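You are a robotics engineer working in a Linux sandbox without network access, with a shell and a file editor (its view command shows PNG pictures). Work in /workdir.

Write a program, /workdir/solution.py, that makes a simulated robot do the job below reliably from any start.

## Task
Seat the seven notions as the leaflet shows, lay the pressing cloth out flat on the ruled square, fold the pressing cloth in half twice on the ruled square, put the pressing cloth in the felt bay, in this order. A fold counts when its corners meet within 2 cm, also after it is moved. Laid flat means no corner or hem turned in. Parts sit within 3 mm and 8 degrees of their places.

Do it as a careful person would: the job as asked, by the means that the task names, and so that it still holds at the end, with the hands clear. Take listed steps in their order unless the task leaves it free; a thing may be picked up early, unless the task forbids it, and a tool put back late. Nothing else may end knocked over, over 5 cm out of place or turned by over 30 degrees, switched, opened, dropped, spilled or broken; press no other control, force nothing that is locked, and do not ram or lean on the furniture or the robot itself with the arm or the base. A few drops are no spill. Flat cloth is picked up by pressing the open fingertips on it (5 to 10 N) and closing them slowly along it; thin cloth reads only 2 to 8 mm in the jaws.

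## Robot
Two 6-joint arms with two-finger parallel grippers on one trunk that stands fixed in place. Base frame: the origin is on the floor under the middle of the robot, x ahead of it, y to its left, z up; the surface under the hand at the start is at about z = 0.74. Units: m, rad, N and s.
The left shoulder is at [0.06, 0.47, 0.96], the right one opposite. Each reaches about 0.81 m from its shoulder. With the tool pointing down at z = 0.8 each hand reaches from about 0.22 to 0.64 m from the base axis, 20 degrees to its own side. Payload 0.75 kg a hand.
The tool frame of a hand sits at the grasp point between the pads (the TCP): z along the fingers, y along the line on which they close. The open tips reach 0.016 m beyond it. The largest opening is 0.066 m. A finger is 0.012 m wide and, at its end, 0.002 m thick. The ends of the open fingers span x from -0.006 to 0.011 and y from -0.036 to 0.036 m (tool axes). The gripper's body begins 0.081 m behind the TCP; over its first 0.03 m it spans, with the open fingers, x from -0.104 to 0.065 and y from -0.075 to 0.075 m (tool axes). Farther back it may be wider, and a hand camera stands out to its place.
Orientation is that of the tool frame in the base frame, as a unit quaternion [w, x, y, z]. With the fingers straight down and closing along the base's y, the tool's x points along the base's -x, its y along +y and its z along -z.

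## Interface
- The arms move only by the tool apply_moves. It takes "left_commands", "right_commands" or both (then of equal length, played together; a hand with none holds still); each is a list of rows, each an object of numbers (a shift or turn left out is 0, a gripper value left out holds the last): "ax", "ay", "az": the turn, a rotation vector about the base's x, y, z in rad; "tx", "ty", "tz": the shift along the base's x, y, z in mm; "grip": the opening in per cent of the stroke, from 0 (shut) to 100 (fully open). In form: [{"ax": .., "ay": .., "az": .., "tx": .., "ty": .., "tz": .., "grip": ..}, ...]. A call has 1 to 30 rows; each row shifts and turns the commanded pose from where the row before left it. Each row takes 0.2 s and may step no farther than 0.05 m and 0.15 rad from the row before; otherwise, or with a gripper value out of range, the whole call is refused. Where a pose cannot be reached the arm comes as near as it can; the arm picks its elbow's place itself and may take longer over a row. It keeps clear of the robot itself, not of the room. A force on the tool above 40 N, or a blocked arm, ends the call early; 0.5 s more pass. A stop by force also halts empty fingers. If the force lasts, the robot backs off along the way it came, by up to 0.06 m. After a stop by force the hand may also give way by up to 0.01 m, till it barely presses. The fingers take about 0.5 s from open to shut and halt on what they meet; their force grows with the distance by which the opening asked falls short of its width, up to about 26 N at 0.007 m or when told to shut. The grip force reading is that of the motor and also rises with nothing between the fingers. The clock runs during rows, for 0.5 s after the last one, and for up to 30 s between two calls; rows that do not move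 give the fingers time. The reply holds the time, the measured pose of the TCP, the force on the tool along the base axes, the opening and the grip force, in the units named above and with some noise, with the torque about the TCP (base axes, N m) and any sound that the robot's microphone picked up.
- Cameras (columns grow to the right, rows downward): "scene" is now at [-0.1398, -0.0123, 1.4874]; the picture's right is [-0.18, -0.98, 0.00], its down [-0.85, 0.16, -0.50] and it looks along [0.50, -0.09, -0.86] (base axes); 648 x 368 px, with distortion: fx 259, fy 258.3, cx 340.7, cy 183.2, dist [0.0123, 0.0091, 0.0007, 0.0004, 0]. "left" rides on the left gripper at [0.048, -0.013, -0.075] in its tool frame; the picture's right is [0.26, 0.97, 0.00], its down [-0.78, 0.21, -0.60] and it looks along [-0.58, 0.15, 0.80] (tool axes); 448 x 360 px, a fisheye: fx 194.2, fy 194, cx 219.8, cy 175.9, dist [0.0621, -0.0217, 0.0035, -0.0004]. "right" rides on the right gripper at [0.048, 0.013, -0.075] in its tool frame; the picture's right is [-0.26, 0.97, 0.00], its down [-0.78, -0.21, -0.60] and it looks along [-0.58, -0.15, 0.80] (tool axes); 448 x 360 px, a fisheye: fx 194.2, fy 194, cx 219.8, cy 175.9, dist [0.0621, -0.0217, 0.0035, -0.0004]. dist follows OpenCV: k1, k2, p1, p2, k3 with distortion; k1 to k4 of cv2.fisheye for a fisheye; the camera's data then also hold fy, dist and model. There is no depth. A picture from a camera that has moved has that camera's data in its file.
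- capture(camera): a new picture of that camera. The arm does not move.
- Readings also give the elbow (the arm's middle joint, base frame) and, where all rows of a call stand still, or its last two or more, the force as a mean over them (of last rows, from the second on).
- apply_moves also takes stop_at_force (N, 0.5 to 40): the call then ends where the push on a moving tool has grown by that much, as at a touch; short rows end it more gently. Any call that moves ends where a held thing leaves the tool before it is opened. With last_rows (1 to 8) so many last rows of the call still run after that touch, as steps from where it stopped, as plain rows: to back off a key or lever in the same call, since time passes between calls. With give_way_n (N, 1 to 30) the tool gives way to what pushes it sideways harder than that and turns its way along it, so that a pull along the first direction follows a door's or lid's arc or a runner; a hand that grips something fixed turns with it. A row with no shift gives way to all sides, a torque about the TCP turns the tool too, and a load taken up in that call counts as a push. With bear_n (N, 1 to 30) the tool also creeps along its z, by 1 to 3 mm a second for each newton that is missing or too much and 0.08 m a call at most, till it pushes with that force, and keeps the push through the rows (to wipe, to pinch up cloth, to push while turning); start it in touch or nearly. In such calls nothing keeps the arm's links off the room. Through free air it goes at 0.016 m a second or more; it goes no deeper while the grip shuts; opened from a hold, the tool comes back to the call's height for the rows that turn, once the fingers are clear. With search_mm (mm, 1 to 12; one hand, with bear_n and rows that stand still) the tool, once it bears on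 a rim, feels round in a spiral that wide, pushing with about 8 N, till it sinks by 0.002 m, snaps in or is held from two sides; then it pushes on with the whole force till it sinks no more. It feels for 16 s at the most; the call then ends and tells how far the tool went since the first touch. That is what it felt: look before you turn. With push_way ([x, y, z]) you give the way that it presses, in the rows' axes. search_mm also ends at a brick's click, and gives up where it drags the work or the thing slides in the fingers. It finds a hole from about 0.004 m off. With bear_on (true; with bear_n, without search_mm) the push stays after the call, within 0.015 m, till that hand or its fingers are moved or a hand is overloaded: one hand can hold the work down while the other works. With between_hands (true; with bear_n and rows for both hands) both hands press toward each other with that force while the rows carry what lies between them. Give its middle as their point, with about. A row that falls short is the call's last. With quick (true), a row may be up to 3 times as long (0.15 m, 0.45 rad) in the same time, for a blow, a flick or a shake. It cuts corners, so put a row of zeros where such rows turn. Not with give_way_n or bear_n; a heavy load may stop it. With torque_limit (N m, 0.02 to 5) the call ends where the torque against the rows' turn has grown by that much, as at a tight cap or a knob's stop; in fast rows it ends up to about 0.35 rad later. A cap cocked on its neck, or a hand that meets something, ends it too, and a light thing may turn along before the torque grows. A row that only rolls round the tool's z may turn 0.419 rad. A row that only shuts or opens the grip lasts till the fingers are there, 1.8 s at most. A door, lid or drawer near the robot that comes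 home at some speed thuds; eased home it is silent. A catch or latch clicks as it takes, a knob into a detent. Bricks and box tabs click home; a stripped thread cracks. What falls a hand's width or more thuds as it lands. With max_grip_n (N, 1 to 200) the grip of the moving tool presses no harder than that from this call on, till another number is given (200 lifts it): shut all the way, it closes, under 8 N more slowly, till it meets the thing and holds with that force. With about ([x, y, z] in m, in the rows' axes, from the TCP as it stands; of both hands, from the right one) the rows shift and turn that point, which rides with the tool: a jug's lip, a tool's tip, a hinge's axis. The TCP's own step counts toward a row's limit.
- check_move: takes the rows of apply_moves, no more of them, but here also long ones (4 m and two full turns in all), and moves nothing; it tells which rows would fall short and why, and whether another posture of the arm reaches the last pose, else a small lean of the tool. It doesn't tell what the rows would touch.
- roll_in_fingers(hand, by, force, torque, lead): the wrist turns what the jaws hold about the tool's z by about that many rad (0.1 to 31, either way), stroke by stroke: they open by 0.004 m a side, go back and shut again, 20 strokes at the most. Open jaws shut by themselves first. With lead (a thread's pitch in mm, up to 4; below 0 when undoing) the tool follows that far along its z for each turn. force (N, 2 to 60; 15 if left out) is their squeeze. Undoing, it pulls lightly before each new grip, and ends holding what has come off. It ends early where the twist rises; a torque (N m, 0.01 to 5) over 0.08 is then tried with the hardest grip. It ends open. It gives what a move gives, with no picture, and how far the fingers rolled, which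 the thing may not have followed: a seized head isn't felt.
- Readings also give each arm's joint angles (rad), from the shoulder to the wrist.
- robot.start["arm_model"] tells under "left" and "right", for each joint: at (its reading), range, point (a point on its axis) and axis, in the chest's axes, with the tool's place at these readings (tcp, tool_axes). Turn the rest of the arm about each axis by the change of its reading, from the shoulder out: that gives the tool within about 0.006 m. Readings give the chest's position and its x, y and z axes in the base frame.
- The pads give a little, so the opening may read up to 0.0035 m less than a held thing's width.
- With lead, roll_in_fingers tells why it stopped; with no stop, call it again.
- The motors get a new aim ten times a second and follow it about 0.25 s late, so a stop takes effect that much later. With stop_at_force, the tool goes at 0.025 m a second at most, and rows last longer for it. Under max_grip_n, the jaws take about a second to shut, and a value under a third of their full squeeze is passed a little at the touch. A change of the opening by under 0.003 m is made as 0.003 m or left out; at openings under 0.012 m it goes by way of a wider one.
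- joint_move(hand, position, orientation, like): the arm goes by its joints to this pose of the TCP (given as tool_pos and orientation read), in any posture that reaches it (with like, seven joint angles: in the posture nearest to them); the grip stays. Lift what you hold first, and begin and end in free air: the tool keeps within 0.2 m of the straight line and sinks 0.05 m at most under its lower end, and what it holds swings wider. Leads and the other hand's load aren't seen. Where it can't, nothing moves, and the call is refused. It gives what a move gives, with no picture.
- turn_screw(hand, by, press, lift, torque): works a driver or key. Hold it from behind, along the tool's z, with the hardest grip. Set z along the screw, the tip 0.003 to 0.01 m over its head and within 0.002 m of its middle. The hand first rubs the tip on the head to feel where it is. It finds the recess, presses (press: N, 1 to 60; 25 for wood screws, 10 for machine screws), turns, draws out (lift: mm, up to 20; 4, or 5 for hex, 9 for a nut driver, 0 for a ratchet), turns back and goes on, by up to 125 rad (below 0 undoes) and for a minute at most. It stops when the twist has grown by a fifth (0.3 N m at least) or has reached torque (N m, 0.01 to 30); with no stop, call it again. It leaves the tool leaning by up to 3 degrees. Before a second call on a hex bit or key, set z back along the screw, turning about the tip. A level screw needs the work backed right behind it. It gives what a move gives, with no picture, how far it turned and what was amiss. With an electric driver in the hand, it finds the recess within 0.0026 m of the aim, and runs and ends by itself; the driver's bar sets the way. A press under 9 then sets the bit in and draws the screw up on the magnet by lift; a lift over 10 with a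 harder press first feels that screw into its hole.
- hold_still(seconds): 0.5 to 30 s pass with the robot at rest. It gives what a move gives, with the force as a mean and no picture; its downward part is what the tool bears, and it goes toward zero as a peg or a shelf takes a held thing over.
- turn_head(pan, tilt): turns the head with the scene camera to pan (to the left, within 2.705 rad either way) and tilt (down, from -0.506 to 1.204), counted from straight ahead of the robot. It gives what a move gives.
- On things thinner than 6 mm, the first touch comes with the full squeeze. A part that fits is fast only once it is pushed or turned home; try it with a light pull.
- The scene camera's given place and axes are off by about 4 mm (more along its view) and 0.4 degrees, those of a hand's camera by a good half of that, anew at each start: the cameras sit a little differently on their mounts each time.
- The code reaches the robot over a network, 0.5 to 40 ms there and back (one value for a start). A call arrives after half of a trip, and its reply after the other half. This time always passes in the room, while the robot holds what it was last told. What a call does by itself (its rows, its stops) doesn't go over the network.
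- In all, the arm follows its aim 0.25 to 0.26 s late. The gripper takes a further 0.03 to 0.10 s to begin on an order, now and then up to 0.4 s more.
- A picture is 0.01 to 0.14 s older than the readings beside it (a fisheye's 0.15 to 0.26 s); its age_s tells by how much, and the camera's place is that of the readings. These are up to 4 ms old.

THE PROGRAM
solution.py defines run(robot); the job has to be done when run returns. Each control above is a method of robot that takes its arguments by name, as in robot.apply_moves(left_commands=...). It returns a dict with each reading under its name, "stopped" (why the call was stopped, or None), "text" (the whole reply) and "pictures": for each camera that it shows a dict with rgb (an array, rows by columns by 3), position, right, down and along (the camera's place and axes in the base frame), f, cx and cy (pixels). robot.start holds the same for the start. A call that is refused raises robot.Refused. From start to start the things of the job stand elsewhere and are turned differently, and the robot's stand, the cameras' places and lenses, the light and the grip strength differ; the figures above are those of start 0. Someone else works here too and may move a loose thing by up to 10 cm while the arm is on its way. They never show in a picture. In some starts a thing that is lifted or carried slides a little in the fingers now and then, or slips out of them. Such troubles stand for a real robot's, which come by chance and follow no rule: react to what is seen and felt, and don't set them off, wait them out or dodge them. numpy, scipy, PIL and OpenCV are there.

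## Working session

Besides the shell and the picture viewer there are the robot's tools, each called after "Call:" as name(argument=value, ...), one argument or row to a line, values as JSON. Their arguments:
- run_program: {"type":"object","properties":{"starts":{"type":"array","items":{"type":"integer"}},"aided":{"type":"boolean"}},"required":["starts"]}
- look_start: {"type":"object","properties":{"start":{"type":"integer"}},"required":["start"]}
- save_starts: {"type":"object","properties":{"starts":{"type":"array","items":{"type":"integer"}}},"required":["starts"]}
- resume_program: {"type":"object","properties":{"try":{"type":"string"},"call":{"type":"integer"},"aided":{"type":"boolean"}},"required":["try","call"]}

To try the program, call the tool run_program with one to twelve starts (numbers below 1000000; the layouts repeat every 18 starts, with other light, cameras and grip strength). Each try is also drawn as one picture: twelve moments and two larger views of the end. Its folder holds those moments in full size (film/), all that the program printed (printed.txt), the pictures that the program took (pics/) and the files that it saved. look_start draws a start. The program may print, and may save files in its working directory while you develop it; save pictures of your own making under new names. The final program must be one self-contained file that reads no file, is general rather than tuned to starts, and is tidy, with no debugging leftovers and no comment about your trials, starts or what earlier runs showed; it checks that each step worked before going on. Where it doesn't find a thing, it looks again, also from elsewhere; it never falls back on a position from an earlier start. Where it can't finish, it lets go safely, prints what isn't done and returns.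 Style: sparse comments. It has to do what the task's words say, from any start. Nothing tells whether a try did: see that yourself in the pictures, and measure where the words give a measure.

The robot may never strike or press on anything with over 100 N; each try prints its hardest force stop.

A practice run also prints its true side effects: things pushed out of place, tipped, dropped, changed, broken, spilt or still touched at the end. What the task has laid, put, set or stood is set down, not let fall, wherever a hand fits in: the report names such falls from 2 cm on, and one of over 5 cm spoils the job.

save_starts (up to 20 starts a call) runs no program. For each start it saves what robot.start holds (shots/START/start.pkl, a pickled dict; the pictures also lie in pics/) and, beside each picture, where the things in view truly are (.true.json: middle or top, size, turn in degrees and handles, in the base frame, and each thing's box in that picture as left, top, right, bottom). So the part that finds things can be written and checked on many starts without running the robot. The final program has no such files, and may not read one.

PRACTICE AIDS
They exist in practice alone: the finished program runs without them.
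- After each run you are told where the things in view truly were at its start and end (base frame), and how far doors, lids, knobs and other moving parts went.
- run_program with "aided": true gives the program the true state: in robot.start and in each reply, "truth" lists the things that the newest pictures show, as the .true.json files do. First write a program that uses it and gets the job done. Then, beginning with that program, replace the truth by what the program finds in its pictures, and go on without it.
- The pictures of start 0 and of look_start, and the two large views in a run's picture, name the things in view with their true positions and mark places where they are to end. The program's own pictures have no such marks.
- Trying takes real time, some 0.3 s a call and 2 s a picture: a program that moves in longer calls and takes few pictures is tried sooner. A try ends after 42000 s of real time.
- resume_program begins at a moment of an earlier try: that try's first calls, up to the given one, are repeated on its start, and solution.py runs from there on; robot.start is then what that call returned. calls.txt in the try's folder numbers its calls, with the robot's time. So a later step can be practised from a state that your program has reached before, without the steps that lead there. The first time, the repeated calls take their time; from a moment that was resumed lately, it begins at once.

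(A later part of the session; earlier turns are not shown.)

```bash
cd /workdir && python3 - <<'E'
import re
p='src/f_notion_sight.py'; s=open(p).read()
s=s.replace('''        """Fits its outline; share is the part of it that lies on edges, among the part that is shown."""''','''        """Fits its outline; share is the part of it that lies on edges, among the part that is shown and not burnt out."""''')
s=s.replace('''        shown = sample(clear, view.project(fit.change(points))) > 0.5
        near = np.abs(fit.miss) < 0.5 + 0.0004 * view.focal[0] / length(middle.p - view.pose.p)
        fit.pose, fit.shown, fit.share = fit.change * pose, shown.mean(), near.sum() / max(shown.sum(), 1)
''','''        uv = view.project(fit.change(points))
        shown = sample(clear, uv) > 0.5
        near = np.abs(fit.miss) < 0.5 + 0.0004 * view.focal[0] / length(middle.p - view.pose.p)
        burnt = (sample(view.rgb, uv) > 0.96 * view.rgb.max((0, 1)))[:, :2].all(-1) & ~near
        fit.pose, fit.shown = fit.change * pose, shown.mean()
        fit.share = near.sum() / max((shown & ~burnt).sum(), 0.7 * shown.sum(), 1)
''')
open(p,'w').write(s)
E
python3 t62.py; ls runs | awk -F_ '{print $1}' | sort -u | tail -30 | tr '\n' ' '; du -sh runs; df -h /workdir | tail -1; cat common.py
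```

```text
[(36, 'Lfind_notions'), (39, 'Lfind_notions'), (42, 'Lfind_notions'), (46, 'Lfind_notions'), (49, 'Lfind_notions'), (54, 'Lfind_notions'), (57, 'Lfind_notions'), (61, 'Lfind_notions'), (65, 'Lfind_notions'), (71, 'Rfind_notions'), (74, 'Rfind_notions'), (78, 'Rfind_notions'), (82, 'Rfind_notions'), (86, 'Rfind_notions'), (90, 'Rfind_notions'), (93, 'Rfind_notions'), (96, 'Rfind_notions')]
358 0.69 1.0 [1. 1. 1.] [238. 255. 262.] [235. 200. 180.]
361 0.89 0.79 [1. 1. 2.] [238. 255. 236.] [238. 213. 204.]
364 0.45 1.0 [ 3.  6. -1.] [238. 255. 262.] [237. 222. 221.]
368 0.8 0.51 [ 2. -0.  0.] [74. 52. 40.] [238. 220. 196.]
371 0.65 1.0 [1. 0. 1.] [238. 255. 262.] [178. 119.  65.]
375 0.68 1.0 [ 2.  1. -0.] [237. 253. 256.] [238. 218. 209.]
379 0.58 1.0 [ 1. -2.  4.] [238. 253. 256.] [237. 223. 223.]
383 0.81 1.0 [ 2.  0. -0.] [237. 255. 249.] [238. 222. 200.]
387 0.67 1.0 [ 1. -1.  4.] [238. 255. 262.] [238. 247. 250.]
[(np.float64(0.26), array([0.3873, 0.1874, 0.7446]))]
[(np.float64(0.2), array([0.3871, 0.1868, 0.7445]))]
[]
165 166 167 168 169 170 171 172 173 174 175 176 177 178 179 180 181 182 183 184 185 186 187 188 189 190 191 192 193 194 5.4G	runs
/dev/vda        252G  7.2G   75G   9% /
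BRIEF2=[]
import sys
_scene=Rig.scene; _lom=look_on_mat
def _tag(): 
    f=sys._getframe(2)
    f=f.f_back if f.f_code.co_name=='close_map' else f
    return f.f_code.co_name+'<'+f.f_back.f_code.co_name
def _s(rig):
    v=_scene(rig); keep('scene '+_tag(),v); return v
Rig.scene=_s
def look_on_mat(rig,arm):
    v=_lom(rig,arm); keep(arm.name[0].upper()+' '+_tag(),v,sure=v.sure); return v
def DEV(tag,cams=''):
    keep(tag,_scene(RIG)); t=SPY.truth.get('pressing cloth')
    for a in RIG.arms:
        if a.name[0] in cams: keep(a.name[0].upper()+' '+tag,RIG.look(a))
    if t: print(SPY.n,tag,(1e3*(np.array(t['own_corners'])-SPY.truth['ruled square']['top'])).round().astype(int).tolist(),t['lies_open'],t['top_z'],[a.width for a in RIG.arms])
def resume(robot):
    rig=Rig(robot); k=min(STATES_AT,key=lambda c:abs(c-robot.start['clock'])); restore(rig,STATES_AT[k]); print('state at',k,robot.start['clock']); BRIEF2.append(f"dt {robot.start['clock']-k:.1f}"); _scene(rig)
    return rig,rig.left,rig.right
def begin(robot):
    rig=Rig(robot); L,R=rig.arms
    rig.park(L,R); calibrate_scene(rig); calibrate_arm(rig,R); rig.park(R); calibrate_arm(rig,L); mark(rig,'calibrated')
    return rig,L,R
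real_run=run
def run(robot): devrun(robot,body)
_pinch=pinch; PICS=False
def pinch(rig,poses,*a,**k):
    r=_pinch(rig,poses,*a,**k)
    for arm,pose in poses.items():
        y,l=yaw_and_lean(pose.R)
        print(SPY.n,'pinch',arm.name,(1e3*rig.mat.local(pose([0,0,TIP]))).round(),'yaw',round(np.degrees(y)),'lean',round(np.degrees(length(l))),'drift',(1e3*(arm.pose.p-pose.p)).round(),'w',arm.width,r)
        if PICS: keep(arm.name[0].upper()+' pinched',rig.look(arm))
    return r
def tip_pose(arm,p,yaw=None,margin=0.0):
    lean=arm.lean_to_reach(p+UP*TIP,REACH-margin)
    R=tool_axes(arm.outward(p) if yaw is None else yaw,lean)
    return Pose(p-R@[0.001,0,TIP]+UP*0.005*np.sin(length(lean)),R)
def put(rig,arm,pose,load,width=0.0):
    rig.move({arm:[arm.pose.shifted(UP*np.clip(0.82-arm.pose.p[2],0,1)),pose.shifted(UP*0.06),pose.shifted(UP*0.025)]},0.03,{arm:width})
    rig.settle({arm:pose.shifted(UP*0.025)},0.002,3)
    rig.play({arm:[pose.shifted(UP*z) for z in (0.018,0.01,0.004,0.001,0,0)]},loads=np.array([0,0,0,0,0.5,1])*load)
def closeup(rig,arm,p,tag):
    pose=arm.over(at_height(p,0.82)-0.02*heading(arm.outward(p)))
    rig.go(arm,[arm.pose.shifted(UP*np.clip(0.82-arm.pose.p[2],0,1)),pose],width=OPENING,within=0.01); v=look_on_mat(rig,arm); LOG[-1]['tag']=tag; LOG[-1]['spot']=p
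    t=SPY.truth['pressing cloth']; C=(1e3*(np.array(t['own_corners'])-SPY.truth['ruled square']['top'])).round().astype(int)
    print(SPY.n,tag,C[np.argmin(length(C-1e3*rig.mat.local(p)))].tolist(),t['lies_open'])
def wipe(rig,arm,a,b,load,width=0.0,yaw=None):
    put(rig,arm,tip_pose(arm,a,yaw),load,width)
    n=int(length(b-a)/0.006)
    ok=rig.play({arm:[tip_pose(arm,p,yaw) for p in np.linspace(a,b,n)]},loads=load)
    rig.move({arm:arm.pose.shifted(UP*0.05)},0.02)
def flick(rig,arm,a,out,yaw,load=4):
    put(rig,arm,tip_pose(arm,a,yaw),load,0.014)
    w=np.linspace(0.014,0.066,12)
    rig.play({arm:[tip_pose(arm,a+out*(x-0.014)/2,yaw) for x in w]},{arm:w},loads=load)
    rig.move({arm:arm.pose.shifted(UP*0.05)},0.02)
def own(rig,i=None):
    C=np.array(SPY.truth['pressing cloth']['own_corners'])-SPY.truth['ruled square']['top']+rig.mat.p
    return C if i is None else C[i]
def sides(rig):
    C=own(rig); return (1e3*length((C-np.roll(C,-1,0))[:,:2])).round().tolist()
WATCH=set()
def watch(name,cams=''):
    f=globals()[name]
    def g(*a,**k):
        r=f(*a,**k); DEV('mid '+name,cams)
        print('      tips',[(1e3*RIG.mat.local(tip_of(x))).round().astype(int).tolist() for x in RIG.arms]); return r
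    globals()[name]=g
def loud_tips():
    def t(s,c,w):
        r=_tip(s,c,w)
        if s.view.fisheye: print('   tip',None if r is None else (1e3*s.mat.local(r)[:2]).round().tolist(),s.view.sure)
        return r
    ClothMap.tip=t
def gaps(rig):
    C=own(rig); print('gaps',{f'{i}{j}':(round(1e3*length((C[i]-C[j])[:2])),round(1e3*length(C[i]-C[j]))) for i,j in itertools.combinations(range(4),2) if length(C[i]-C[j])<0.12})
def mm(p): return (1e3*RIG.mat.local(p)).round().astype(int).tolist()
def loud_loads():
    f=Rig.play
    def g(s,paths,grips=None,loads=0.0,**k):
        r=f(s,paths,grips,loads,**k)
        if np.any(loads):
            print('   load',[(a.name[0],mm(P[0]([0,0,TIP])),mm(P[-1]([0,0,TIP])),(1e3*(tip_of(a)-P[-1]([0,0,TIP]))).round(1).tolist(),a.force.tolist()) for a,P in paths.items()])
        return r
    Rig.play=g
def watchm(cls,name,cams=''):
    f=getattr(cls,name)
    def g(*a,**k):
        r=f(*a,**k); DEV('mid '+name,cams)
        print('      tips',[mm(tip_of(x)) for x in RIG.arms],r); return r
    setattr(cls,name,g)
_sq=ClothMap.square_corner
def loud_square():
    def t(s,*a):
        r=_sq(s,*a)
        if s.view.fisheye: print('   square',mm(a[0].p)[:2],None if r is None else (mm(r.p)[:2],mm(r.tip)[:2]),s.view.sure)
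        return r
    ClothMap.square_corner=t
def loud_crease(rig,c,tag):
    print('  ',tag,[mm(p)[:2] for p in c.ends.values()],[(int(np.degrees(yaw_and_lean(p.R)[0])),int(np.degrees(length(yaw_and_lean(p.R)[1])))) for p in c.poses.values()])
    hover(rig,c.poses); [look_on_mat(rig,a) for a in rig.arms]
    c.take(); DEV('shut'); c.hang(); DEV('hanging'); keep('held',rig.look(rig.right)); c.lay(); rig.park(*rig.arms); DEV('laid'); gaps(rig); mark(rig,tag)
def brief(tag):
    v=_scene(RIG); keep(tag,v); C=(1e3*(np.array(SPY.truth['pressing cloth']['own_corners'])-SPY.truth['ruled square']['top'])).round().astype(int)
    print(SPY.n,tag,C.tolist(),'top z',round(1e3*(SPY.truth['pressing cloth']['top_z']-TABLE)),[round(1e3*a.width,1) for a in RIG.arms])
def side_look(rig,p,tag='held side'):
    R=rig.right; Rr=tool_axes(np.pi/2,[0,0.55]); pose=Pose(at_height(p,TABLE+0.02)-[0,0.03,0]-Rr@[0,0,TIP],Rr)
    rig.go(R,[R.pose.shifted(UP*np.clip(0.84-R.pose.p[2],0,1)),pose.shifted(UP*0.06),pose],width=OPENING,within=0.01); keep(tag,rig.look(R))
def tell(tag,sort=False):
    T=(1e3*RIG.mat.local(own(RIG))).round().astype(int); g=[int(length(a-b)) for a,b in itertools.combinations(T,2) if length(a-b)<110]
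    BRIEF.append(f"{SPY.n} {tag} {str(T.tolist()).replace(' ','')} top {round(1e3*(SPY.truth['pressing cloth']['top_z']-TABLE))} w {[round(1e3*a.width,1) for a in RIG.arms]} gap {g if len(g)<3 else max(g)}")
def reset_strip(rig,home,ahead):
    L,R=rig.arms; left=np.cross(UP,ahead)
    for _ in range(2):
        T=own(rig); far,near=T[:2],T[2:]
        if far[0]@ahead<near[0]@ahead: far,near=near,far
        if min(length(T[0]-T[3]),length(T[1]-T[2]))>0.294: return
        f=far[np.argmin(far@ahead)]; n=near[np.argmax(near@ahead)]
        paths={}
        for arm,p,s in ((R,f,1),(L,n,-1)):
            off=-s*0.025*ahead+0.03*left
            paths[arm]=[fingertip(arm,at_height(q,TABLE)) for q in np.linspace(p+off,home+s*0.156*ahead+off,10)]
        hover(rig,{a:p[0] for a,p in paths.items()},0.0); draw_along(rig,paths)
```

```bash
cd /workdir && cat > t_tape.py <<'E'
from dev import *
import os
class R: pass
data=[]
if not os.path.exists('tape.pkl'):
  seen=set()
  for r in sorted(glob.glob('runs/1[3-9]*_start*'))[::-1]:
    r=os.path.basename(r); s=r.split('start')[1]
    if s in seen or not os.path.exists(f'runs/{r}/log.pkl'): continue
    V=[v for v in views(r) if v.fisheye]
    cur=[v for v in V if 'find_notions' in v.tag and 'round tape measure' in v.truth]
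    cur=[v for v in cur if v.call<cur[0].call+35]
    if not cur: continue
    seen.add(s)
    near=[v for v in V if 'approach' in v.tag and length((tpos(v,NAMES[4])-v.pose.p)[:2])<0.075][:4]
    for v in cur+near: v.rgb=v.rgb.astype(np.float16)
    data.append((r,cur,near))
  pickle.dump(data,open('tape.pkl','wb'))
data=pickle.load(open('tape.pkl','rb')); print(len(data))
def y2(r,g,b): return (np.minimum(1.15*r,g)-b-0.5*np.maximum(r-g,0))/(g+10)/0.2
def y3(r,g,b): return cv2.dilate(np.clip(y2(r,g,b)*1.3,0,1.5).astype(np.float32),disc(1))
def y4(r,g,b): return np.clip(y2(r,g,b)*2,0,1.8)
for r,cur,near in data:
    for v in cur+near: v.rgb=v.rgb.astype(np.float32); v.clear=in_clear(v)
    rig=R(); rig.mat=cur[0].mat; c=tpos(cur[0],'felt bay','top'); rig.tray=flat_pose(c[0]-0.065,c[1],0,TABLE+BOARD)
    plan=floor_plan(rig); row=[]; T=tpos(cur[-1],NAMES[4])
    for cue in yellow,y2,y4:
        n=the_notions()[4]; n.cue=cue; S=sightings(n,cur,plan,6)
        row.append([round(float(max([a for a,p in S if (length((p.p-T)[:2])<0.012)==k],default=0)),2) for k in (True,False)])
    print(r,len(cur),row,sample(cur[0].rgb,cur[0].project(T+[0.012,0,0.011])).round())
E
time python3 t_tape.py
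```

```text
32
194_start65 4 [[0.67, 0.0], [0.73, 0.0], [0.7, 0.0]] [255. 255. 219.]
194_start64 4 [[0.65, 0.0], [0.69, 0.0], [0.68, 0.0]] [262. 255. 232.]
194_start63 3 [[0.73, 0.0], [0.8, 0.0], [0.78, 0.0]] [260. 254. 255.]
194_start62 9 [[0.0, 0.0], [0.39, 0.0], [0.39, 0.0]] [237. 255. 248.]
194_start61 3 [[0.7, 0.0], [0.78, 0.0], [0.77, 0.0]] [246. 244. 209.]
194_start60 5 [[0.84, 0.0], [0.87, 0.0], [0.83, 0.0]] [264. 242. 184.]
194_start59 3 [[0.67, 0.0], [0.71, 0.0], [0.68, 0.0]] [249. 249. 212.]
194_start58 4 [[0.83, 0.0], [0.85, 0.0], [0.81, 0.0]] [278. 252. 158.]
194_start57 4 [[0.72, 0.0], [0.74, 0.0], [0.71, 0.0]] [258. 255. 203.]
194_start56 3 [[0.79, 0.0], [0.86, 0.0], [0.83, 0.0]] [256. 245. 215.]
194_start55 3 [[0.69, 0.0], [0.76, 0.0], [0.74, 0.0]] [242. 253. 222.]
194_start54 5 [[0.76, 0.0], [0.78, 0.0], [0.74, 0.0]] [267. 240. 159.]
177_start53 5 [[0.74, 0.0], [0.77, 0.0], [0.73, 0.0]] [260. 254. 215.]
177_start51 4 [[0.78, 0.0], [0.81, 0.0], [0.76, 0.0]] [258. 254. 194.]
177_start50 4 [[0.81, 0.0], [0.84, 0.0], [0.8, 0.0]] [216. 202. 128.]
177_start49 5 [[0.8, 0.0], [0.85, 0.0], [0.83, 0.0]] [254. 255. 237.]
177_start46 4 [[0.79, 0.0], [0.81, 0.0], [0.77, 0.0]] [271. 254. 165.]
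177_start45 4 [[0.81, 0.0], [0.86, 0.0], [0.82, 0.0]] [258. 251. 212.]
177_start44 5 [[0.72, 0.0], [0.78, 0.0], [0.76, 0.0]] [235. 234. 161.]
177_start43 3 [[0.76, 0.0], [0.83, 0.0], [0.79, 0.0]] [265. 255. 207.]
177_start42 4 [[0.6, 0.0], [0.65, 0.0], [0.62, 0.0]] [237. 250. 233.]
177_start41 6 [[0.52, 0.0], [0.61, 0.0], [0.6, 0.0]] [240. 254. 271.]
177_start39 4 [[0.71, 0.0], [0.74, 0.0], [0.72, 0.0]] [264. 255. 179.]
177_start38 3 [[0.59, 0.0], [0.69, 0.0], [0.67, 0.0]] [251. 255. 240.]
167_start48 4 [[0.76, 0.0], [0.79, 0.0], [0.75, 0.0]] [254. 252. 182.]
167_start40 4 [[0.76, 0.0], [0.79, 0.0], [0.75, 0.0]] [255. 249. 202.]
140_start7 3 [[0.78, 0.0], [0.83, 0.0], [0.79, 0.0]] [253. 253. 185.]
140_start4 4 [[0.76, 0.0], [0.79, 0.0], [0.75, 0.0]] [250. 238. 191.]
140_start16 3 [[0.6, 0.0], [0.67, 0.0], [0.68, 0.0]] [276. 255. 226.]
140_start11 3 [[0.69, 0.0], [0.74, 0.0], [0.7, 0.0]] [276. 252. 179.]
140_start1 3 [[0.71, 0.0], [0.78, 0.0], [0.77, 0.0]] [265. 255. 220.]
140_start0 5 [[0.84, 0.0], [0.86, 0.0], [0.81, 0.0]] [252. 253. 185.]
real	0m54.567s
user	0m51.873s
sys	0m2.175s
```

```bash
cd /workdir && python3 - <<'E'
p='src/f_notion_sight.py'; s=open(p).read()
s=s.replace('''    return (np.minimum(r, g) - b) / (g + 10) / 0.25''','''    return (np.minimum(1.15 * r, g) - b - 0.5 * np.maximum(r - g, 0)) / (g + 10) / 0.2''')
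open(p,'w').write(s)
E
cat > t_all.py <<'E'
from dev import *
class R: pass
data=pickle.load(open('tape.pkl','rb')); A=[]
for r,cur,near in data:
    for v in cur+near: v.rgb=v.rgb.astype(np.float32); v.clear=in_clear(v)
    rig=R(); rig.mat=cur[0].mat; c=tpos(cur[0],'felt bay','top'); rig.tray=flat_pose(c[0]-0.065,c[1],0,TABLE+BOARD)
    plan=floor_plan(rig); row=[]
    for i,n in enumerate(the_notions()):
        if i in(1,2): pass
        else: S=sightings(n,cur,plan,12)
        T=tpos(cur[-1],NAMES[i])
        row.append([max([a for a,p in S if length((p.p-T)[:2])<0.012],default=0),max([a for a,p in S if all(length((p.p-tpos(cur[-1],m))[:2])>0.025 for m in NAMES)],default=0)])
    N=the_notions(); identify(N,cur,plan); e=[None if n.pose is None else int(1e3*length((n.pose.p-tpos(cur[-1],m))[:2])) for n,m in zip(N,NAMES)]
    A.append(row)
    if None in e or max(e)>6 or min(a for a,b in row)<0.3: print(r,len(cur),e,np.round(row,2).T.tolist())
A=np.array(A); print(np.percentile(A[...,0],[0,10,50],0).round(2),np.percentile(A[...,1],[90,100],0).round(2))
E
time python3 t_all.py
```

```text
194_start65 4 [2, 3, 2, 2, 2, 2, 0] [[0.36, 0.45, 0.44, 0.52, 0.73, 0.31, 0.26], [0.0, 0.0, 0.0, 0.15, 0.0, 0.0, 0.0]]
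194_start63 3 [2, 1, 1, 1, 2, 2, 4] [[0.59, 0.74, 0.52, 0.62, 0.8, 0.32, 0.23], [0.0, 0.0, 0.0, 0.26, 0.0, 0.0, 0.0]]
194_start62 9 [2, 1, 1, 1, 1, 1, None] [[0.74, 0.75, 0.75, 0.63, 0.39, 0.4, 0.0], [0.0, 0.0, 0.0, 0.19, 0.0, 0.0, 0.0]]
194_start55 3 [1, 3, 3, 0, 1, 0, 0] [[0.4, 0.27, 0.31, 0.56, 0.76, 0.44, 0.35], [0.0, 0.0, 0.0, 0.23, 0.0, 0.0, 0.0]]
177_start46 4 [1, 4, 2, 0, 2, 1, 1] [[0.77, 0.67, 0.66, 0.64, 0.81, 0.27, 0.72], [0.0, 0.0, 0.0, 0.24, 0.0, 0.0, 0.0]]
177_start45 4 [2, 1, 0, 0, 0, 0, 5] [[0.58, 0.65, 0.55, 0.75, 0.86, 0.44, 0.29], [0.0, 0.0, 0.0, 0.18, 0.0, 0.0, 0.0]]
177_start44 5 [3, 1, 1, None, 1, 0, 1] [[0.69, 0.74, 0.5, 0.0, 0.78, 0.51, 0.0], [0.0, 0.0, 0.0, 0.2, 0.0, 0.0, 0.0]]
177_start42 4 [0, 1, 2, 0, 0, 0, 0] [[0.54, 0.65, 0.52, 0.0, 0.65, 0.46, 0.35], [0.0, 0.0, 0.0, 0.16, 0.0, 0.0, 0.0]]
177_start41 6 [0, 1, 2, 0, 2, 1, 1] [[0.38, 0.27, 0.41, 0.0, 0.61, 0.43, 0.61], [0.0, 0.0, 0.0, 0.0, 0.0, 0.0, 0.0]]
177_start38 3 [1, 0, 2, 0, 0, 0, 0] [[0.37, 0.43, 0.24, 0.58, 0.69, 0.46, 0.48], [0.0, 0.0, 0.0, 0.19, 0.0, 0.0, 0.0]]
140_start16 3 [1, 1, 1, 0, 2, 1, 1] [[0.42, 0.31, 0.39, 0.0, 0.67, 0.36, 0.28], [0.0, 0.0, 0.0, 0.24, 0.0, 0.0, 0.0]]
[[0.31 0.27 0.24 0.   0.39 0.27 0.  ]
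 [0.37 0.36 0.39 0.04 0.67 0.31 0.26]
 [0.52 0.55 0.53 0.61 0.78 0.44 0.51]] [[0.   0.   0.   0.25 0.   0.   0.  ]
 [0.   0.   0.   0.26 0.   0.   0.  ]]
real	3m3.418s
user	2m57.339s
sys	0m7.201s
```

```bash
cd /workdir && for s in 57 58 61; do echo "-- $s"; ./lg.sh 194 $s "flat" 9 200; done; cat st2.py tr2.py
```

```text
-- 57
 590 t 893.4 flat
 [[162,130,9],[-131,135,14],[-147,-161,1],[146,-167,1]] top 14 []
 area 0.94 1.0 5 [([-131,136],7),([-142,-155],-2),([142,-159],-2),([154,117],-6)]
602 take True [1.9,1.9]
608 first_fold True [29.5,30.0]
 611 t 940.8 f1
 [[12,144,6],[5,125,1],[-23,-173,1],[0,-155,1]] top 26 [20,29]
 area 0.479 0.94 16 [([-136,129],0),([-142,-158],3),([0,-171],17),([8,137],-4)]
 623 t 968.0 turn
-- 58
 662 t 970.1 flat
 [[147,121,13],[-145,126,15],[-161,-165,1],[133,-173,1]] top 15 []
 area 0.978 1.0 5 [([-146,130],8),([-158,-162],-1),([136,-171],2),([144,115],-10)]
675 take True [1.8,2.1]
681 first_fold True [29.9,29.6]
 684 t 1026.5 f1
 [[5,128,11],[2,117,1],[-14,-182,1],[-1,-169,2]] top 16 [15,18]
 area 0.524 0.7 11 [([-144,117],1),([-146,-174],1),([5,-184],15),([5,123],-6)]
 696 t 1053.3 turn
-- 61
 607 t 919.2 flat
 [[161,161,13],[-132,154,14],[-129,-139,1],[167,-131,1]] top 14 []
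 area 0.98 0.98 11 [([-140,161],16),([-129,-137],2),([168,-131],4),([159,157],-12)]
618 take True [1.9,1.9]
624 first_fold True [30.6,29.6]
 627 t 968.1 f1
 [[-11,173,8],[10,160,1],[27,-136,1],[25,-122,2]] top 14 [14,25]
 area 0.51 1.0 12 [([-140,142],2),([-120,-147],7),([26,-133],2),([12,180],18)]
 639 t 994.0 turn
from dev import *
# st2.py RUN[,RUN..] cols px : last scene picture of each run
ims=[]; px=int(sys.argv[3])
for r in sys.argv[1].split(','):
    r,*k=r.split(':')
    V=[v for v in views(r) if not v.fisheye]
    for v in [V[int(i)] for i in (k[0].split('+') if k else [-1])]:
        plan=Plan(v.mat.p[0]+np.array([-0.2,0.2]),v.mat.p[1]+np.array([-0.21,0.19]),0.4/px,TABLE+0.003)
        im=np.ascontiguousarray(np.clip(plan.draw(v)*0.9,0,255).astype(np.uint8))
        if 'pressing cloth' in v.truth:
            C=np.array(v.truth['pressing cloth']['own_corners'])+v.mat.p-v.truth['ruled square']['top']
            for k,c in enumerate(plan.index(C)): cv2.circle(im,tuple(int(x) for x in c.round()),3,[(255,0,0),(255,160,0)][k%2],1)
        ims.append(label(np.ascontiguousarray(im[::-1,::-1]),f'{r[-3:]} {v.call}'))
show('a',montage(ims,int(sys.argv[2]),1.0))
from dev import *
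ims=[]; S=float(sys.argv[4])
for r in sys.argv[1].split(','):
    for v in views(r):
        if re.search(sys.argv[2],v.tag):
            im=cv2.resize(upright(v)[40:330,79:369],None,fx=S,fy=S,interpolation=cv2.INTER_CUBIC) if v.fisheye else zoom(v,tpos(v,'pressing cloth'),0.15,round(290*S))[0]
            ims.append(label(im,r+' '+v.tag))
show('a',montage(ims,int(sys.argv[3]),1.0))
```

```bash
cd /workdir && cat > t_pen.py <<'E'
from dev import *
data=pickle.load(open('tape.pkl','rb')); ims=[]
for r,cur,near in data:
  for rr,i in (('194_start62',6),('194_start63',6),('177_start44',3),('194_start65',6)):
    if r!=rr: continue
    n=the_notions()[i]
    for v in cur:
        v.rgb=v.rgb.astype(np.float32); v.clear=in_clear(v); T=tpos(v,NAMES[i]); p=T-UP*n.height/2
        f=n.fit(v,v.clear,Pose(p,np.eye(3)),[0.003,0.003,0.001,0,0,0],[4,2,2])
        plan=Plan((p[0]-0.04,p[0]+0.04),(p[1]-0.04,p[1]+0.04),0.0015,p[2]); a,s=n.response(v,plan)
        ims.append(label(zoom(v,T,0.05,170)[0]*0.9,f'{r[-2:]} {f.share:.2f} {f.shown:.1f} {a[24:30,24:30].max():.2f}'))
        print(r,sample(v.rgb,v.project(p+UP*n.level)).round(),round(length(p-v.pose.p),2),end='; ')
show('a',montage(ims,9,1.0))
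E
python3 t_pen.py
```

```text
194_start65 [198. 101. 122.] 0.31; 194_start65 [40. 34. 32.] 0.35; 194_start65 [209. 128. 149.] 0.28; 194_start65 [231. 146. 179.] 0.35; 194_start63 [261. 237. 261.] 0.29; 194_start63 [261. 181. 217.] 0.33; 194_start63 [0. 0. 0.] 0.3; 194_start62 [233. 154. 180.] 0.28; 194_start62 [230. 205. 229.] 0.29; 194_start62 [0. 0. 0.] 0.31; 194_start62 [238. 168. 197.] 0.27; 194_start62 [238. 255. 262.] 0.23; 194_start62 [0. 0. 0.] 0.32; 194_start62 [0. 0. 0.] 0.3; 194_start62 [62. 49. 45.] 0.27; 194_start62 [0. 0. 0.] 0.29; 177_start44 [236. 245. 263.] 0.28; 177_start44 [213. 199. 202.] 0.33; 177_start44 [0. 0. 0.] 0.31; 177_start44 [166. 146. 143.] 0.32; 177_start44 [217. 208. 213.] 0.25; 
```

View /workdir/view/a.png

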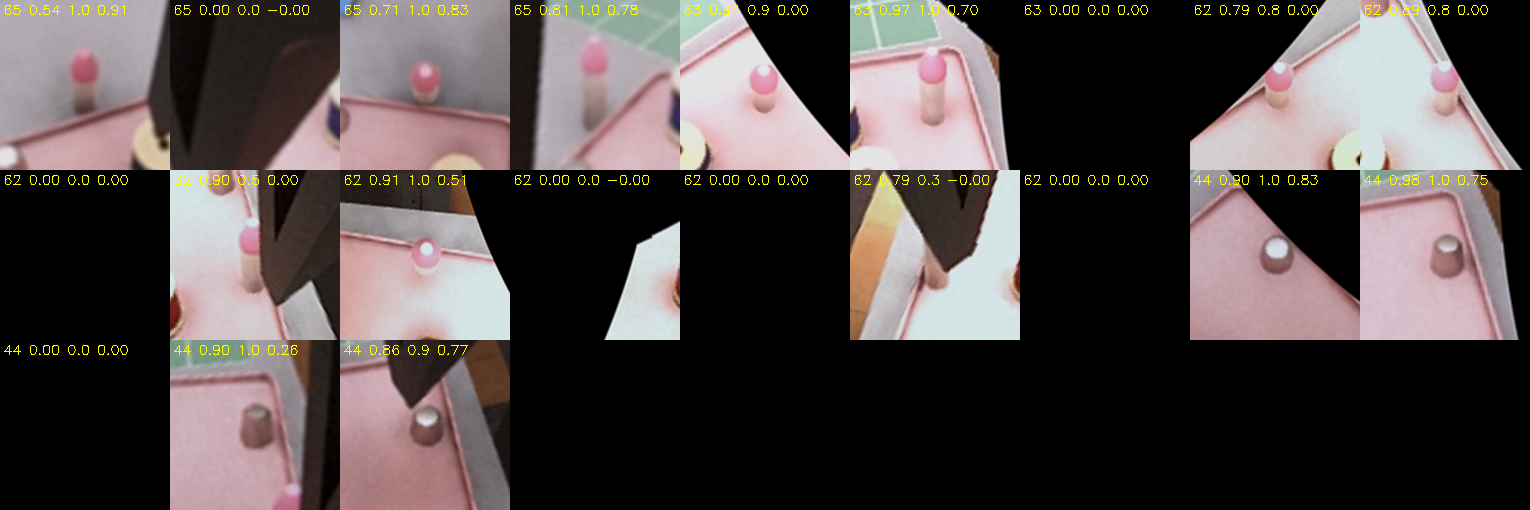

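```bash
cd /workdir && cat > t_pen2.py <<'E'
from dev import *
class R: pass
data=pickle.load(open('tape.pkl','rb')); ims=[]
for r,cur,near in data:
  for v in cur: v.rgb=v.rgb.astype(np.float32); v.clear=in_clear(v)
  row=[]
  for i in (0,3,5,6):
    n=the_notions()[i]
    rig=R(); rig.mat=cur[0].mat; c=tpos(cur[0],'felt bay','top'); rig.tray=flat_pose(c[0]-0.065,c[1],0,TABLE+BOARD)
    plan=floor_plan(rig); T=tpos(cur[-1],NAMES[i])
    responses, seen = map(np.array, zip(*(n.response(view, plan) for view in cur)))
    responses = np.sort(np.where(seen, ndimage.maximum_filter(responses, (1, 3, 3)), -9), 0)[::-1][:3]
    weights = (responses > -9) * np.array([0.6, 0.3, 0.1])[:len(responses), None, None]
    mean = blur((responses * weights).sum(0) / (weights.sum(0) + 0.1), 1)
    peaks = np.argwhere((mean == ndimage.maximum_filter(mean, int(0.02 / plan.cell))) & (mean > 0.1))
    P=sorted(map(tuple, peaks), key=lambda index: -mean[index])
    k=int(np.argmin([length((plan.points[p]-T)[:2]) for p in P])); row.append((k,len(P),round(float(mean[P[k]]),2),int(1e3*length((plan.points[P[k]]-T)[:2]))))
  if max(x[0] for x in row)>7 or max(x[3] for x in row)>5 or r[-2:]=='62': print(r,len(cur),row,T)
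E
python3 t_pen2.py
```

```text
194_start63 3 [(1, 9, 0.72, 1), (1, 147, 0.73, 1), (0, 9, 0.73, 1), (4, 127, 0.63, 7)] [0.2524 0.1233 0.776 ]
194_start62 9 [(2, 28, 0.78, 1), (11, 199, 0.74, 4), (0, 9, 0.72, 0), (63, 216, 0.44, 4)] [0.2328 0.1738 0.776 ]
177_start45 4 [(1, 12, 0.71, 1), (1, 156, 0.8, 1), (0, 10, 0.77, 2), (2, 139, 0.75, 9)] [0.2429 0.127  0.776 ]
177_start44 5 [(1, 13, 0.8, 1), (47, 149, 0.54, 2), (0, 12, 0.79, 1), (15, 144, 0.52, 3)] [0.2318 0.179  0.776 ]
177_start42 4 [(1, 13, 0.73, 2), (15, 142, 0.61, 2), (0, 6, 0.77, 0), (1, 139, 0.8, 5)] [0.2413 0.1511 0.776 ]
177_start41 6 [(1, 12, 0.65, 0), (14, 201, 0.67, 0), (0, 15, 0.75, 1), (0, 194, 0.8, 3)] [0.3334 0.2586 0.776 ]
140_start16 3 [(0, 8, 0.64, 1), (13, 138, 0.48, 2), (0, 7, 0.75, 1), (2, 128, 0.69, 2)] [0.2405 0.1994 0.776 ]
```

```bash
cd /workdir && cat > t_pen2.py <<'E'
from dev import *
class R: pass
data=pickle.load(open('tape.pkl','rb')); ims=[]; A=[]
def r2(r,g,b): return rose(r,g,b)*(b<1.15*r)
def r3(r,g,b): return np.maximum(r + np.minimum(b,2*r-b) - 2 * g - 3 * np.maximum(g - b, 0),0) / (r + g + 20) / 0.2
def r4(r,g,b): return np.maximum(r + np.minimum(b,2*r-b) - 2 * g - 3 * np.maximum(g - b, 0),0) / (r + g + 20) / 0.15
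for r,cur,near in data:
  for v in cur: v.rgb=v.rgb.astype(np.float32); v.clear=in_clear(v)
  row=[]; i=6
  for cue in rose,r2,r3,r4:
    n=the_notions()[i]; n.cue=cue
    rig=R(); rig.mat=cur[0].mat; c=tpos(cur[0],'felt bay','top'); rig.tray=flat_pose(c[0]-0.065,c[1],0,TABLE+BOARD)
    plan=floor_plan(rig); T=tpos(cur[-1],NAMES[i])
    responses, seen = map(np.array, zip(*(n.response(view, plan) for view in cur)))
    responses = np.sort(np.where(seen, ndimage.maximum_filter(responses, (1, 3, 3)), -9), 0)[::-1][:3]
    weights = (responses > -9) * np.array([0.6, 0.3, 0.1])[:len(responses), None, None]
    mean = blur((responses * weights).sum(0) / (weights.sum(0) + 0.1), 1)
    peaks = np.argwhere((mean == ndimage.maximum_filter(mean, int(0.02 / plan.cell))) & (mean > 0.1))
    P=sorted(map(tuple, peaks), key=lambda index: -mean[index])
    k=int(np.argmin([length((plan.points[p]-T)[:2]) for p in P])); row.append((k,len(P),round(float(mean[P[k]]),2),int(1e3*length((plan.points[P[k]]-T)[:2]))))
  A.append(row)
A=np.array(A); print(np.percentile(A,[0,50,90,100],0).transpose(1,2,0).reshape(4,-1).round(2))
E
python3 t_pen2.py
```

```text
[[  0.     2.     5.9   63.   122.   139.   153.8  216.     0.44   0.74   0.82   0.84   0.     3.     5.     9.  ]
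 [  0.     2.     5.9   62.   120.   139.   158.5  211.     0.44   0.74   0.82   0.84   0.     3.     5.     9.  ]
 [  0.     0.     1.     3.    37.    58.    65.    71.     0.44   0.72   0.79   0.81   0.     3.     4.9    7.  ]
 [  0.     0.     0.     3.    40.    68.5   89.5   95.     0.54   0.81   0.86   0.87   0.     3.     4.9    7.  ]]
```

```bash
cd /workdir && python3 - <<'E'
p='src/f_notion_sight.py'; s=open(p).read()
s=s.replace('''    return (r + b - 2 * g - 3 * np.maximum(g - b, 0)) / (r + g + 20) / 0.2''','''    return np.maximum(r + np.minimum(b, 2 * r - b) - 2 * g - 3 * np.maximum(g - b, 0), 0) / (r + g + 20) / 0.15''')
open(p,'w').write(s)
p='src/f_notions.py'; s=open(p).read()
s=s.replace("sightings(notion, views, plan, 30)","sightings(notion, views, plan, 10 + 8 * len(views))")
open(p,'w').write(s)
p='src/g_cloth.py'; s=open(p).read()
s=s.replace("doubt = a.misfit + b.misfit + (0 if a.next_to(b) else 0.7 + 3 * abs(span - 0.27))","doubt = a.misfit + b.misfit + (0 if a.next_to(b) else 0.7 + 3 * abs(span - 0.27)) + 0.6 * (way_to_lay(a, b) < 0)")
s=s.replace("cloth.area > 0.9 * CLOTH ** 2 and","cloth.area > 0.87 * CLOTH ** 2 and")
open(p,'w').write(s)
E
./lg.sh 194 65 "seated" 8 200; python3 st2.py 194_start57:-1 1 100; python3 - <<'E'
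from dev import *
for s in 57,58,61,65:
    V=[v for v in views(f'194_start{s}') if not v.fisheye]; print(s,[(i,v.call,v.tag[:12]) for i,v in enumerate(V) if v.call>480])
E
```

```text
 500 t 706.3 seated
 [[73,526,1],[60,380,0],[177,367,1],[189,516,1]] top 49 []
509 shift_cloth None [0.0,24.8]
520 shift_cloth None [0.0,0.0]
523 choose_pair ([([84,122],(0,1),0.23),([-91,145],(0,0),0.24)],([0.,0.,0.])) [0.0,0.0]
534 pinch right [-85. 122. 2.] yaw 107 lean 19 drift [-1. 1. 19.] w 0.002 True
547 pinch left [26. 87. 2.] yaw -61 lean 23 drift [-3. 3. 9.] w 0.002 True
547 take_two_corners True [2.0,2.0]
57 [(1, 499, 'scene survey'), (2, 501, 'scene survey'), (3, 510, 'scene survey'), (4, 519, 'scene survey'), (5, 528, 'state pair'), (6, 571, 'scene survey'), (7, 590, 'state'), (8, 611, 'state'), (9, 623, 'state'), (10, 662, 'scene landin'), (11, 669, 'state'), (12, 681, 'state'), (13, 720, 'scene landin'), (14, 733, 'state'), (15, 735, 'state'), (16, 747, 'state'), (17, 771, 'state laid')]
58 [(1, 580, 'scene survey'), (2, 582, 'scene survey'), (3, 591, 'scene survey'), (4, 600, 'state pair'), (5, 640, 'scene survey'), (6, 659, 'state'), (7, 684, 'state'), (8, 696, 'state'), (9, 737, 'scene landin'), (10, 750, 'state'), (11, 752, 'state'), (12, 764, 'state'), (13, 789, 'state laid')]
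61 [(1, 491, 'scene survey'), (2, 493, 'scene survey'), (3, 504, 'scene survey'), (4, 513, 'state pair'), (5, 554, 'scene survey'), (6, 566, 'scene survey'), (7, 585, 'scene survey'), (8, 604, 'state'), (9, 627, 'state'), (10, 639, 'state'), (11, 681, 'scene landin'), (12, 694, 'state'), (13, 696, 'state'), (14, 710, 'state'), (15, 734, 'state laid')]
65 [(1, 500, 'scene survey'), (2, 502, 'scene survey'), (3, 512, 'scene survey'), (4, 523, 'state pair'), (5, 567, 'scene survey'), (6, 577, 'state')]
```

```bash
cd /workdir && python3 st2.py 194_start57:7+8+9+14,194_start58:6+7+8+10,194_start61:8+9+10+12 4 380
```

```text
(no output)
```

View /workdir/view/a.png

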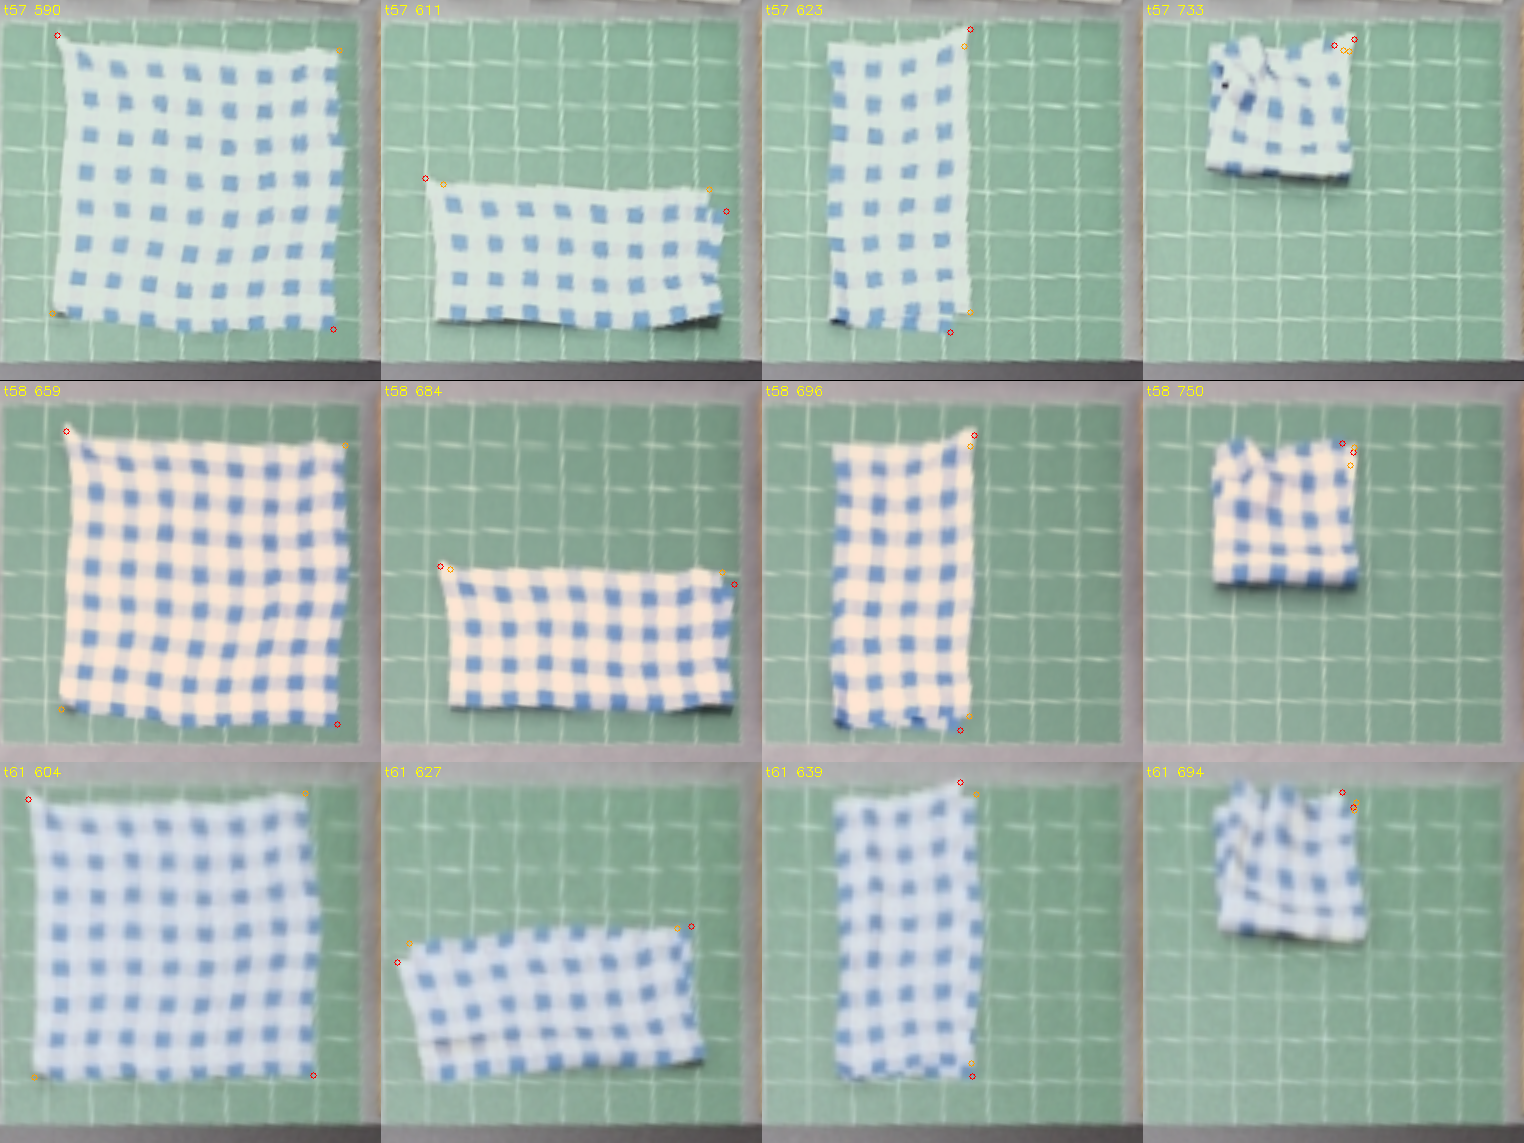

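```bash
cd /workdir && cat > t_f1.py <<'E'
import glob,re,sys,numpy as np,json
for pat in sys.argv[1].split(','):
  for f in sorted(glob.glob(f'runs/{pat}_*/log.txt')):
    s=open(f).read(); st={}
    for m in re.finditer(r'== call (\d+) t [\d.]+ (\w+)\n\s+(\[\[.*\]\]) top (\d+)',s): st.setdefault(m[2],(np.array(json.loads(m[3])),int(m[4])))
    if 'f1' not in st or 'flat' not in st: continue
    F=st['flat'][0]; d=lambda a:np.linalg.norm(a)
    fl,fr,nl,nr=[int(np.argmax(F[:,:2]@w)) for w in ((1,1),(1,-1),(-1,1),(-1,-1))]
    out=f"{f[5:-8]} fl{fl} diag {d((F[fl]-F[nr])[:2]):.0f} {d((F[fr]-F[nl])[:2]):.0f} z {F[[fl,nl,nr,fr],2].tolist()}"
    for k in 'f1','turn':
        if k in st: T=st[k][0]; out+=f" {k} L{(T[fl]-T[nl]).tolist()} R{(T[fr]-T[nr]).tolist()}"
    for k in 'f2','stowed':
        if k in st: T=st[k][0]; out+=f" {max(d(a-b) for a in T for b in T):.0f}"
    print(out.replace(', ',',').replace('_start','/'))
E
python3 t_f1.py 194,193,192,191,190,177,168,167
```

```text
194/54 fl0 diag 425 413 z [7,14,1,1] f1 L[4,4,7] R[1,3,0] turn L[4,-5,7] R[2,-1,1] 9 11
194/56 fl0 diag 412 412 z [10,16,1,1] f1 L[2,0,12] R[-3,-2,1] turn L[-1,-3,12] R[-2,3,2] 13 15
194/57 fl0 diag 424 410 z [9,14,1,1] f1 L[7,19,5] R[23,18,0] turn L[18,-6,5] R[20,-21,0] 315 15
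194/58 fl0 diag 420 408 z [13,15,1,1] f1 L[3,11,10] R[13,13,1] turn L[11,-4,10] R[14,-10,1] 26 25
194/59 fl0 diag 407 413 z [12,13,1,1] f1 L[3,2,8] R[0,-1,1] turn L[-1,-5,7] R[0,0,0] 28 26
194/60 fl0 diag 418 410 z [13,15,1,2] f1 L[0,0,10] R[2,5,1] turn L[-1,0,10] R[6,-1,1] 13 13
194/61 fl0 diag 417 413 z [13,14,1,1] f1 L[-21,13,7] R[-2,14,1] turn L[13,17,7] R[14,1,1] 22 19
194/63 fl0 diag 413 414 z [1,15,1,1] f1 L[1,1,0] R[2,-1,1] turn L[1,-1,0] R[0,-2,1] 13 12
194/64 fl0 diag 421 416 z [13,14,1,1] f1 L[4,4,6] R[2,3,0] turn L[4,-5,7] R[3,-2,0] 8 12
177/38 fl0 diag 407 415 z [12,14,1,1] f1 L[3,-2,11] R[-2,-6,0] turn L[-5,-5,12] R[-4,1,0] 14 12
177/41 fl0 diag 412 415 z [9,15,1,1] f1 L[2,1,8] R[-1,-4,0] turn L[-1,-4,8] R[-4,1,0] 15 13
177/42 fl0 diag 414 412 z [10,15,1,9] f1 L[4,1,1] R[-2,3,6] turn L[1,-4,0] R[4,2,5] 11 12
177/43 fl0 diag 423 384 z [9,15,1,1] f1 L[7,11,8] R[9,11,1] turn L[10,-6,8] R[11,-8,0] 21 23
177/44 fl0 diag 422 390 z [4,4,1,1] f1 L[7,8,9] R[1,6,2] turn L[6,-8,7] R[6,0,1] 296
177/46 fl0 diag 399 414 z [7,14,1,5] f1 L[3,6,7] R[-1,4,2] turn L[5,-5,7] R[4,1,1] 293
177/49 fl0 diag 411 404 z [1,15,1,3] f1 L[4,1,4] R[-1,-3,5] turn L[0,-5,4] R[-2,1,6] 18 20
177/51 fl0 diag 426 392 z [10,14,1,1] f1 L[3,10,10] R[-6,15,7] turn L[10,0,11] R[16,6,6]
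177/53 fl0 diag 411 415 z [11,14,1,1] f1 L[6,-1,7] R[-1,-3,0] turn L[-2,-6,8] R[-2,1,0] 12 14
167/38 fl0 diag 403 415 z [2,15,1,1] f1 L[0,2,7] R[0,-2,0] turn L[1,0,7] R[-1,0,0] 12 25
167/39 fl0 diag 417 415 z [15,14,1,1] f1 L[4,0,13] R[4,4,1] turn L[-2,-5,13] R[3,-4,1] 297
167/42 fl0 diag 420 411 z [3,14,1,1] f1 L[1,6,6] R[3,5,0] turn L[5,-1,6] R[6,-3,0] 21 41
167/45 fl0 diag 415 418 z [12,14,1,1] f1 L[3,2,11] R[2,0,0] turn L[1,-4,12] R[1,-2,0] 21 22
167/46 fl0 diag 414 414 z [7,15,1,1] f1 L[4,1,1] R[1,0,0] turn L[-1,-5,2] R[-1,-1,0] 10 18
167/49 fl0 diag 421 414 z [1,14,1,1] f1 L[4,1,2] R[0,4,2] turn L[-2,-7,2] R[4,0,2] 15 333
167/50 fl0 diag 422 412 z [3,15,1,1] f1 L[3,-10,-3] R[-3,-1,-3] turn L[-9,-3,-2] R[-2,2,-3] 20 24
167/51 fl0 diag 426 406 z [6,14,1,1] f1 L[6,9,8] R[3,7,2] turn L[8,-7,8] R[8,-3,2] 22 26
167/53 fl0 diag 400 415 z [6,13,1,1] f1 L[4,-8,9] R[-2,-5,2] turn L[-10,-6,9] R[-5,2,1] 305 203
```

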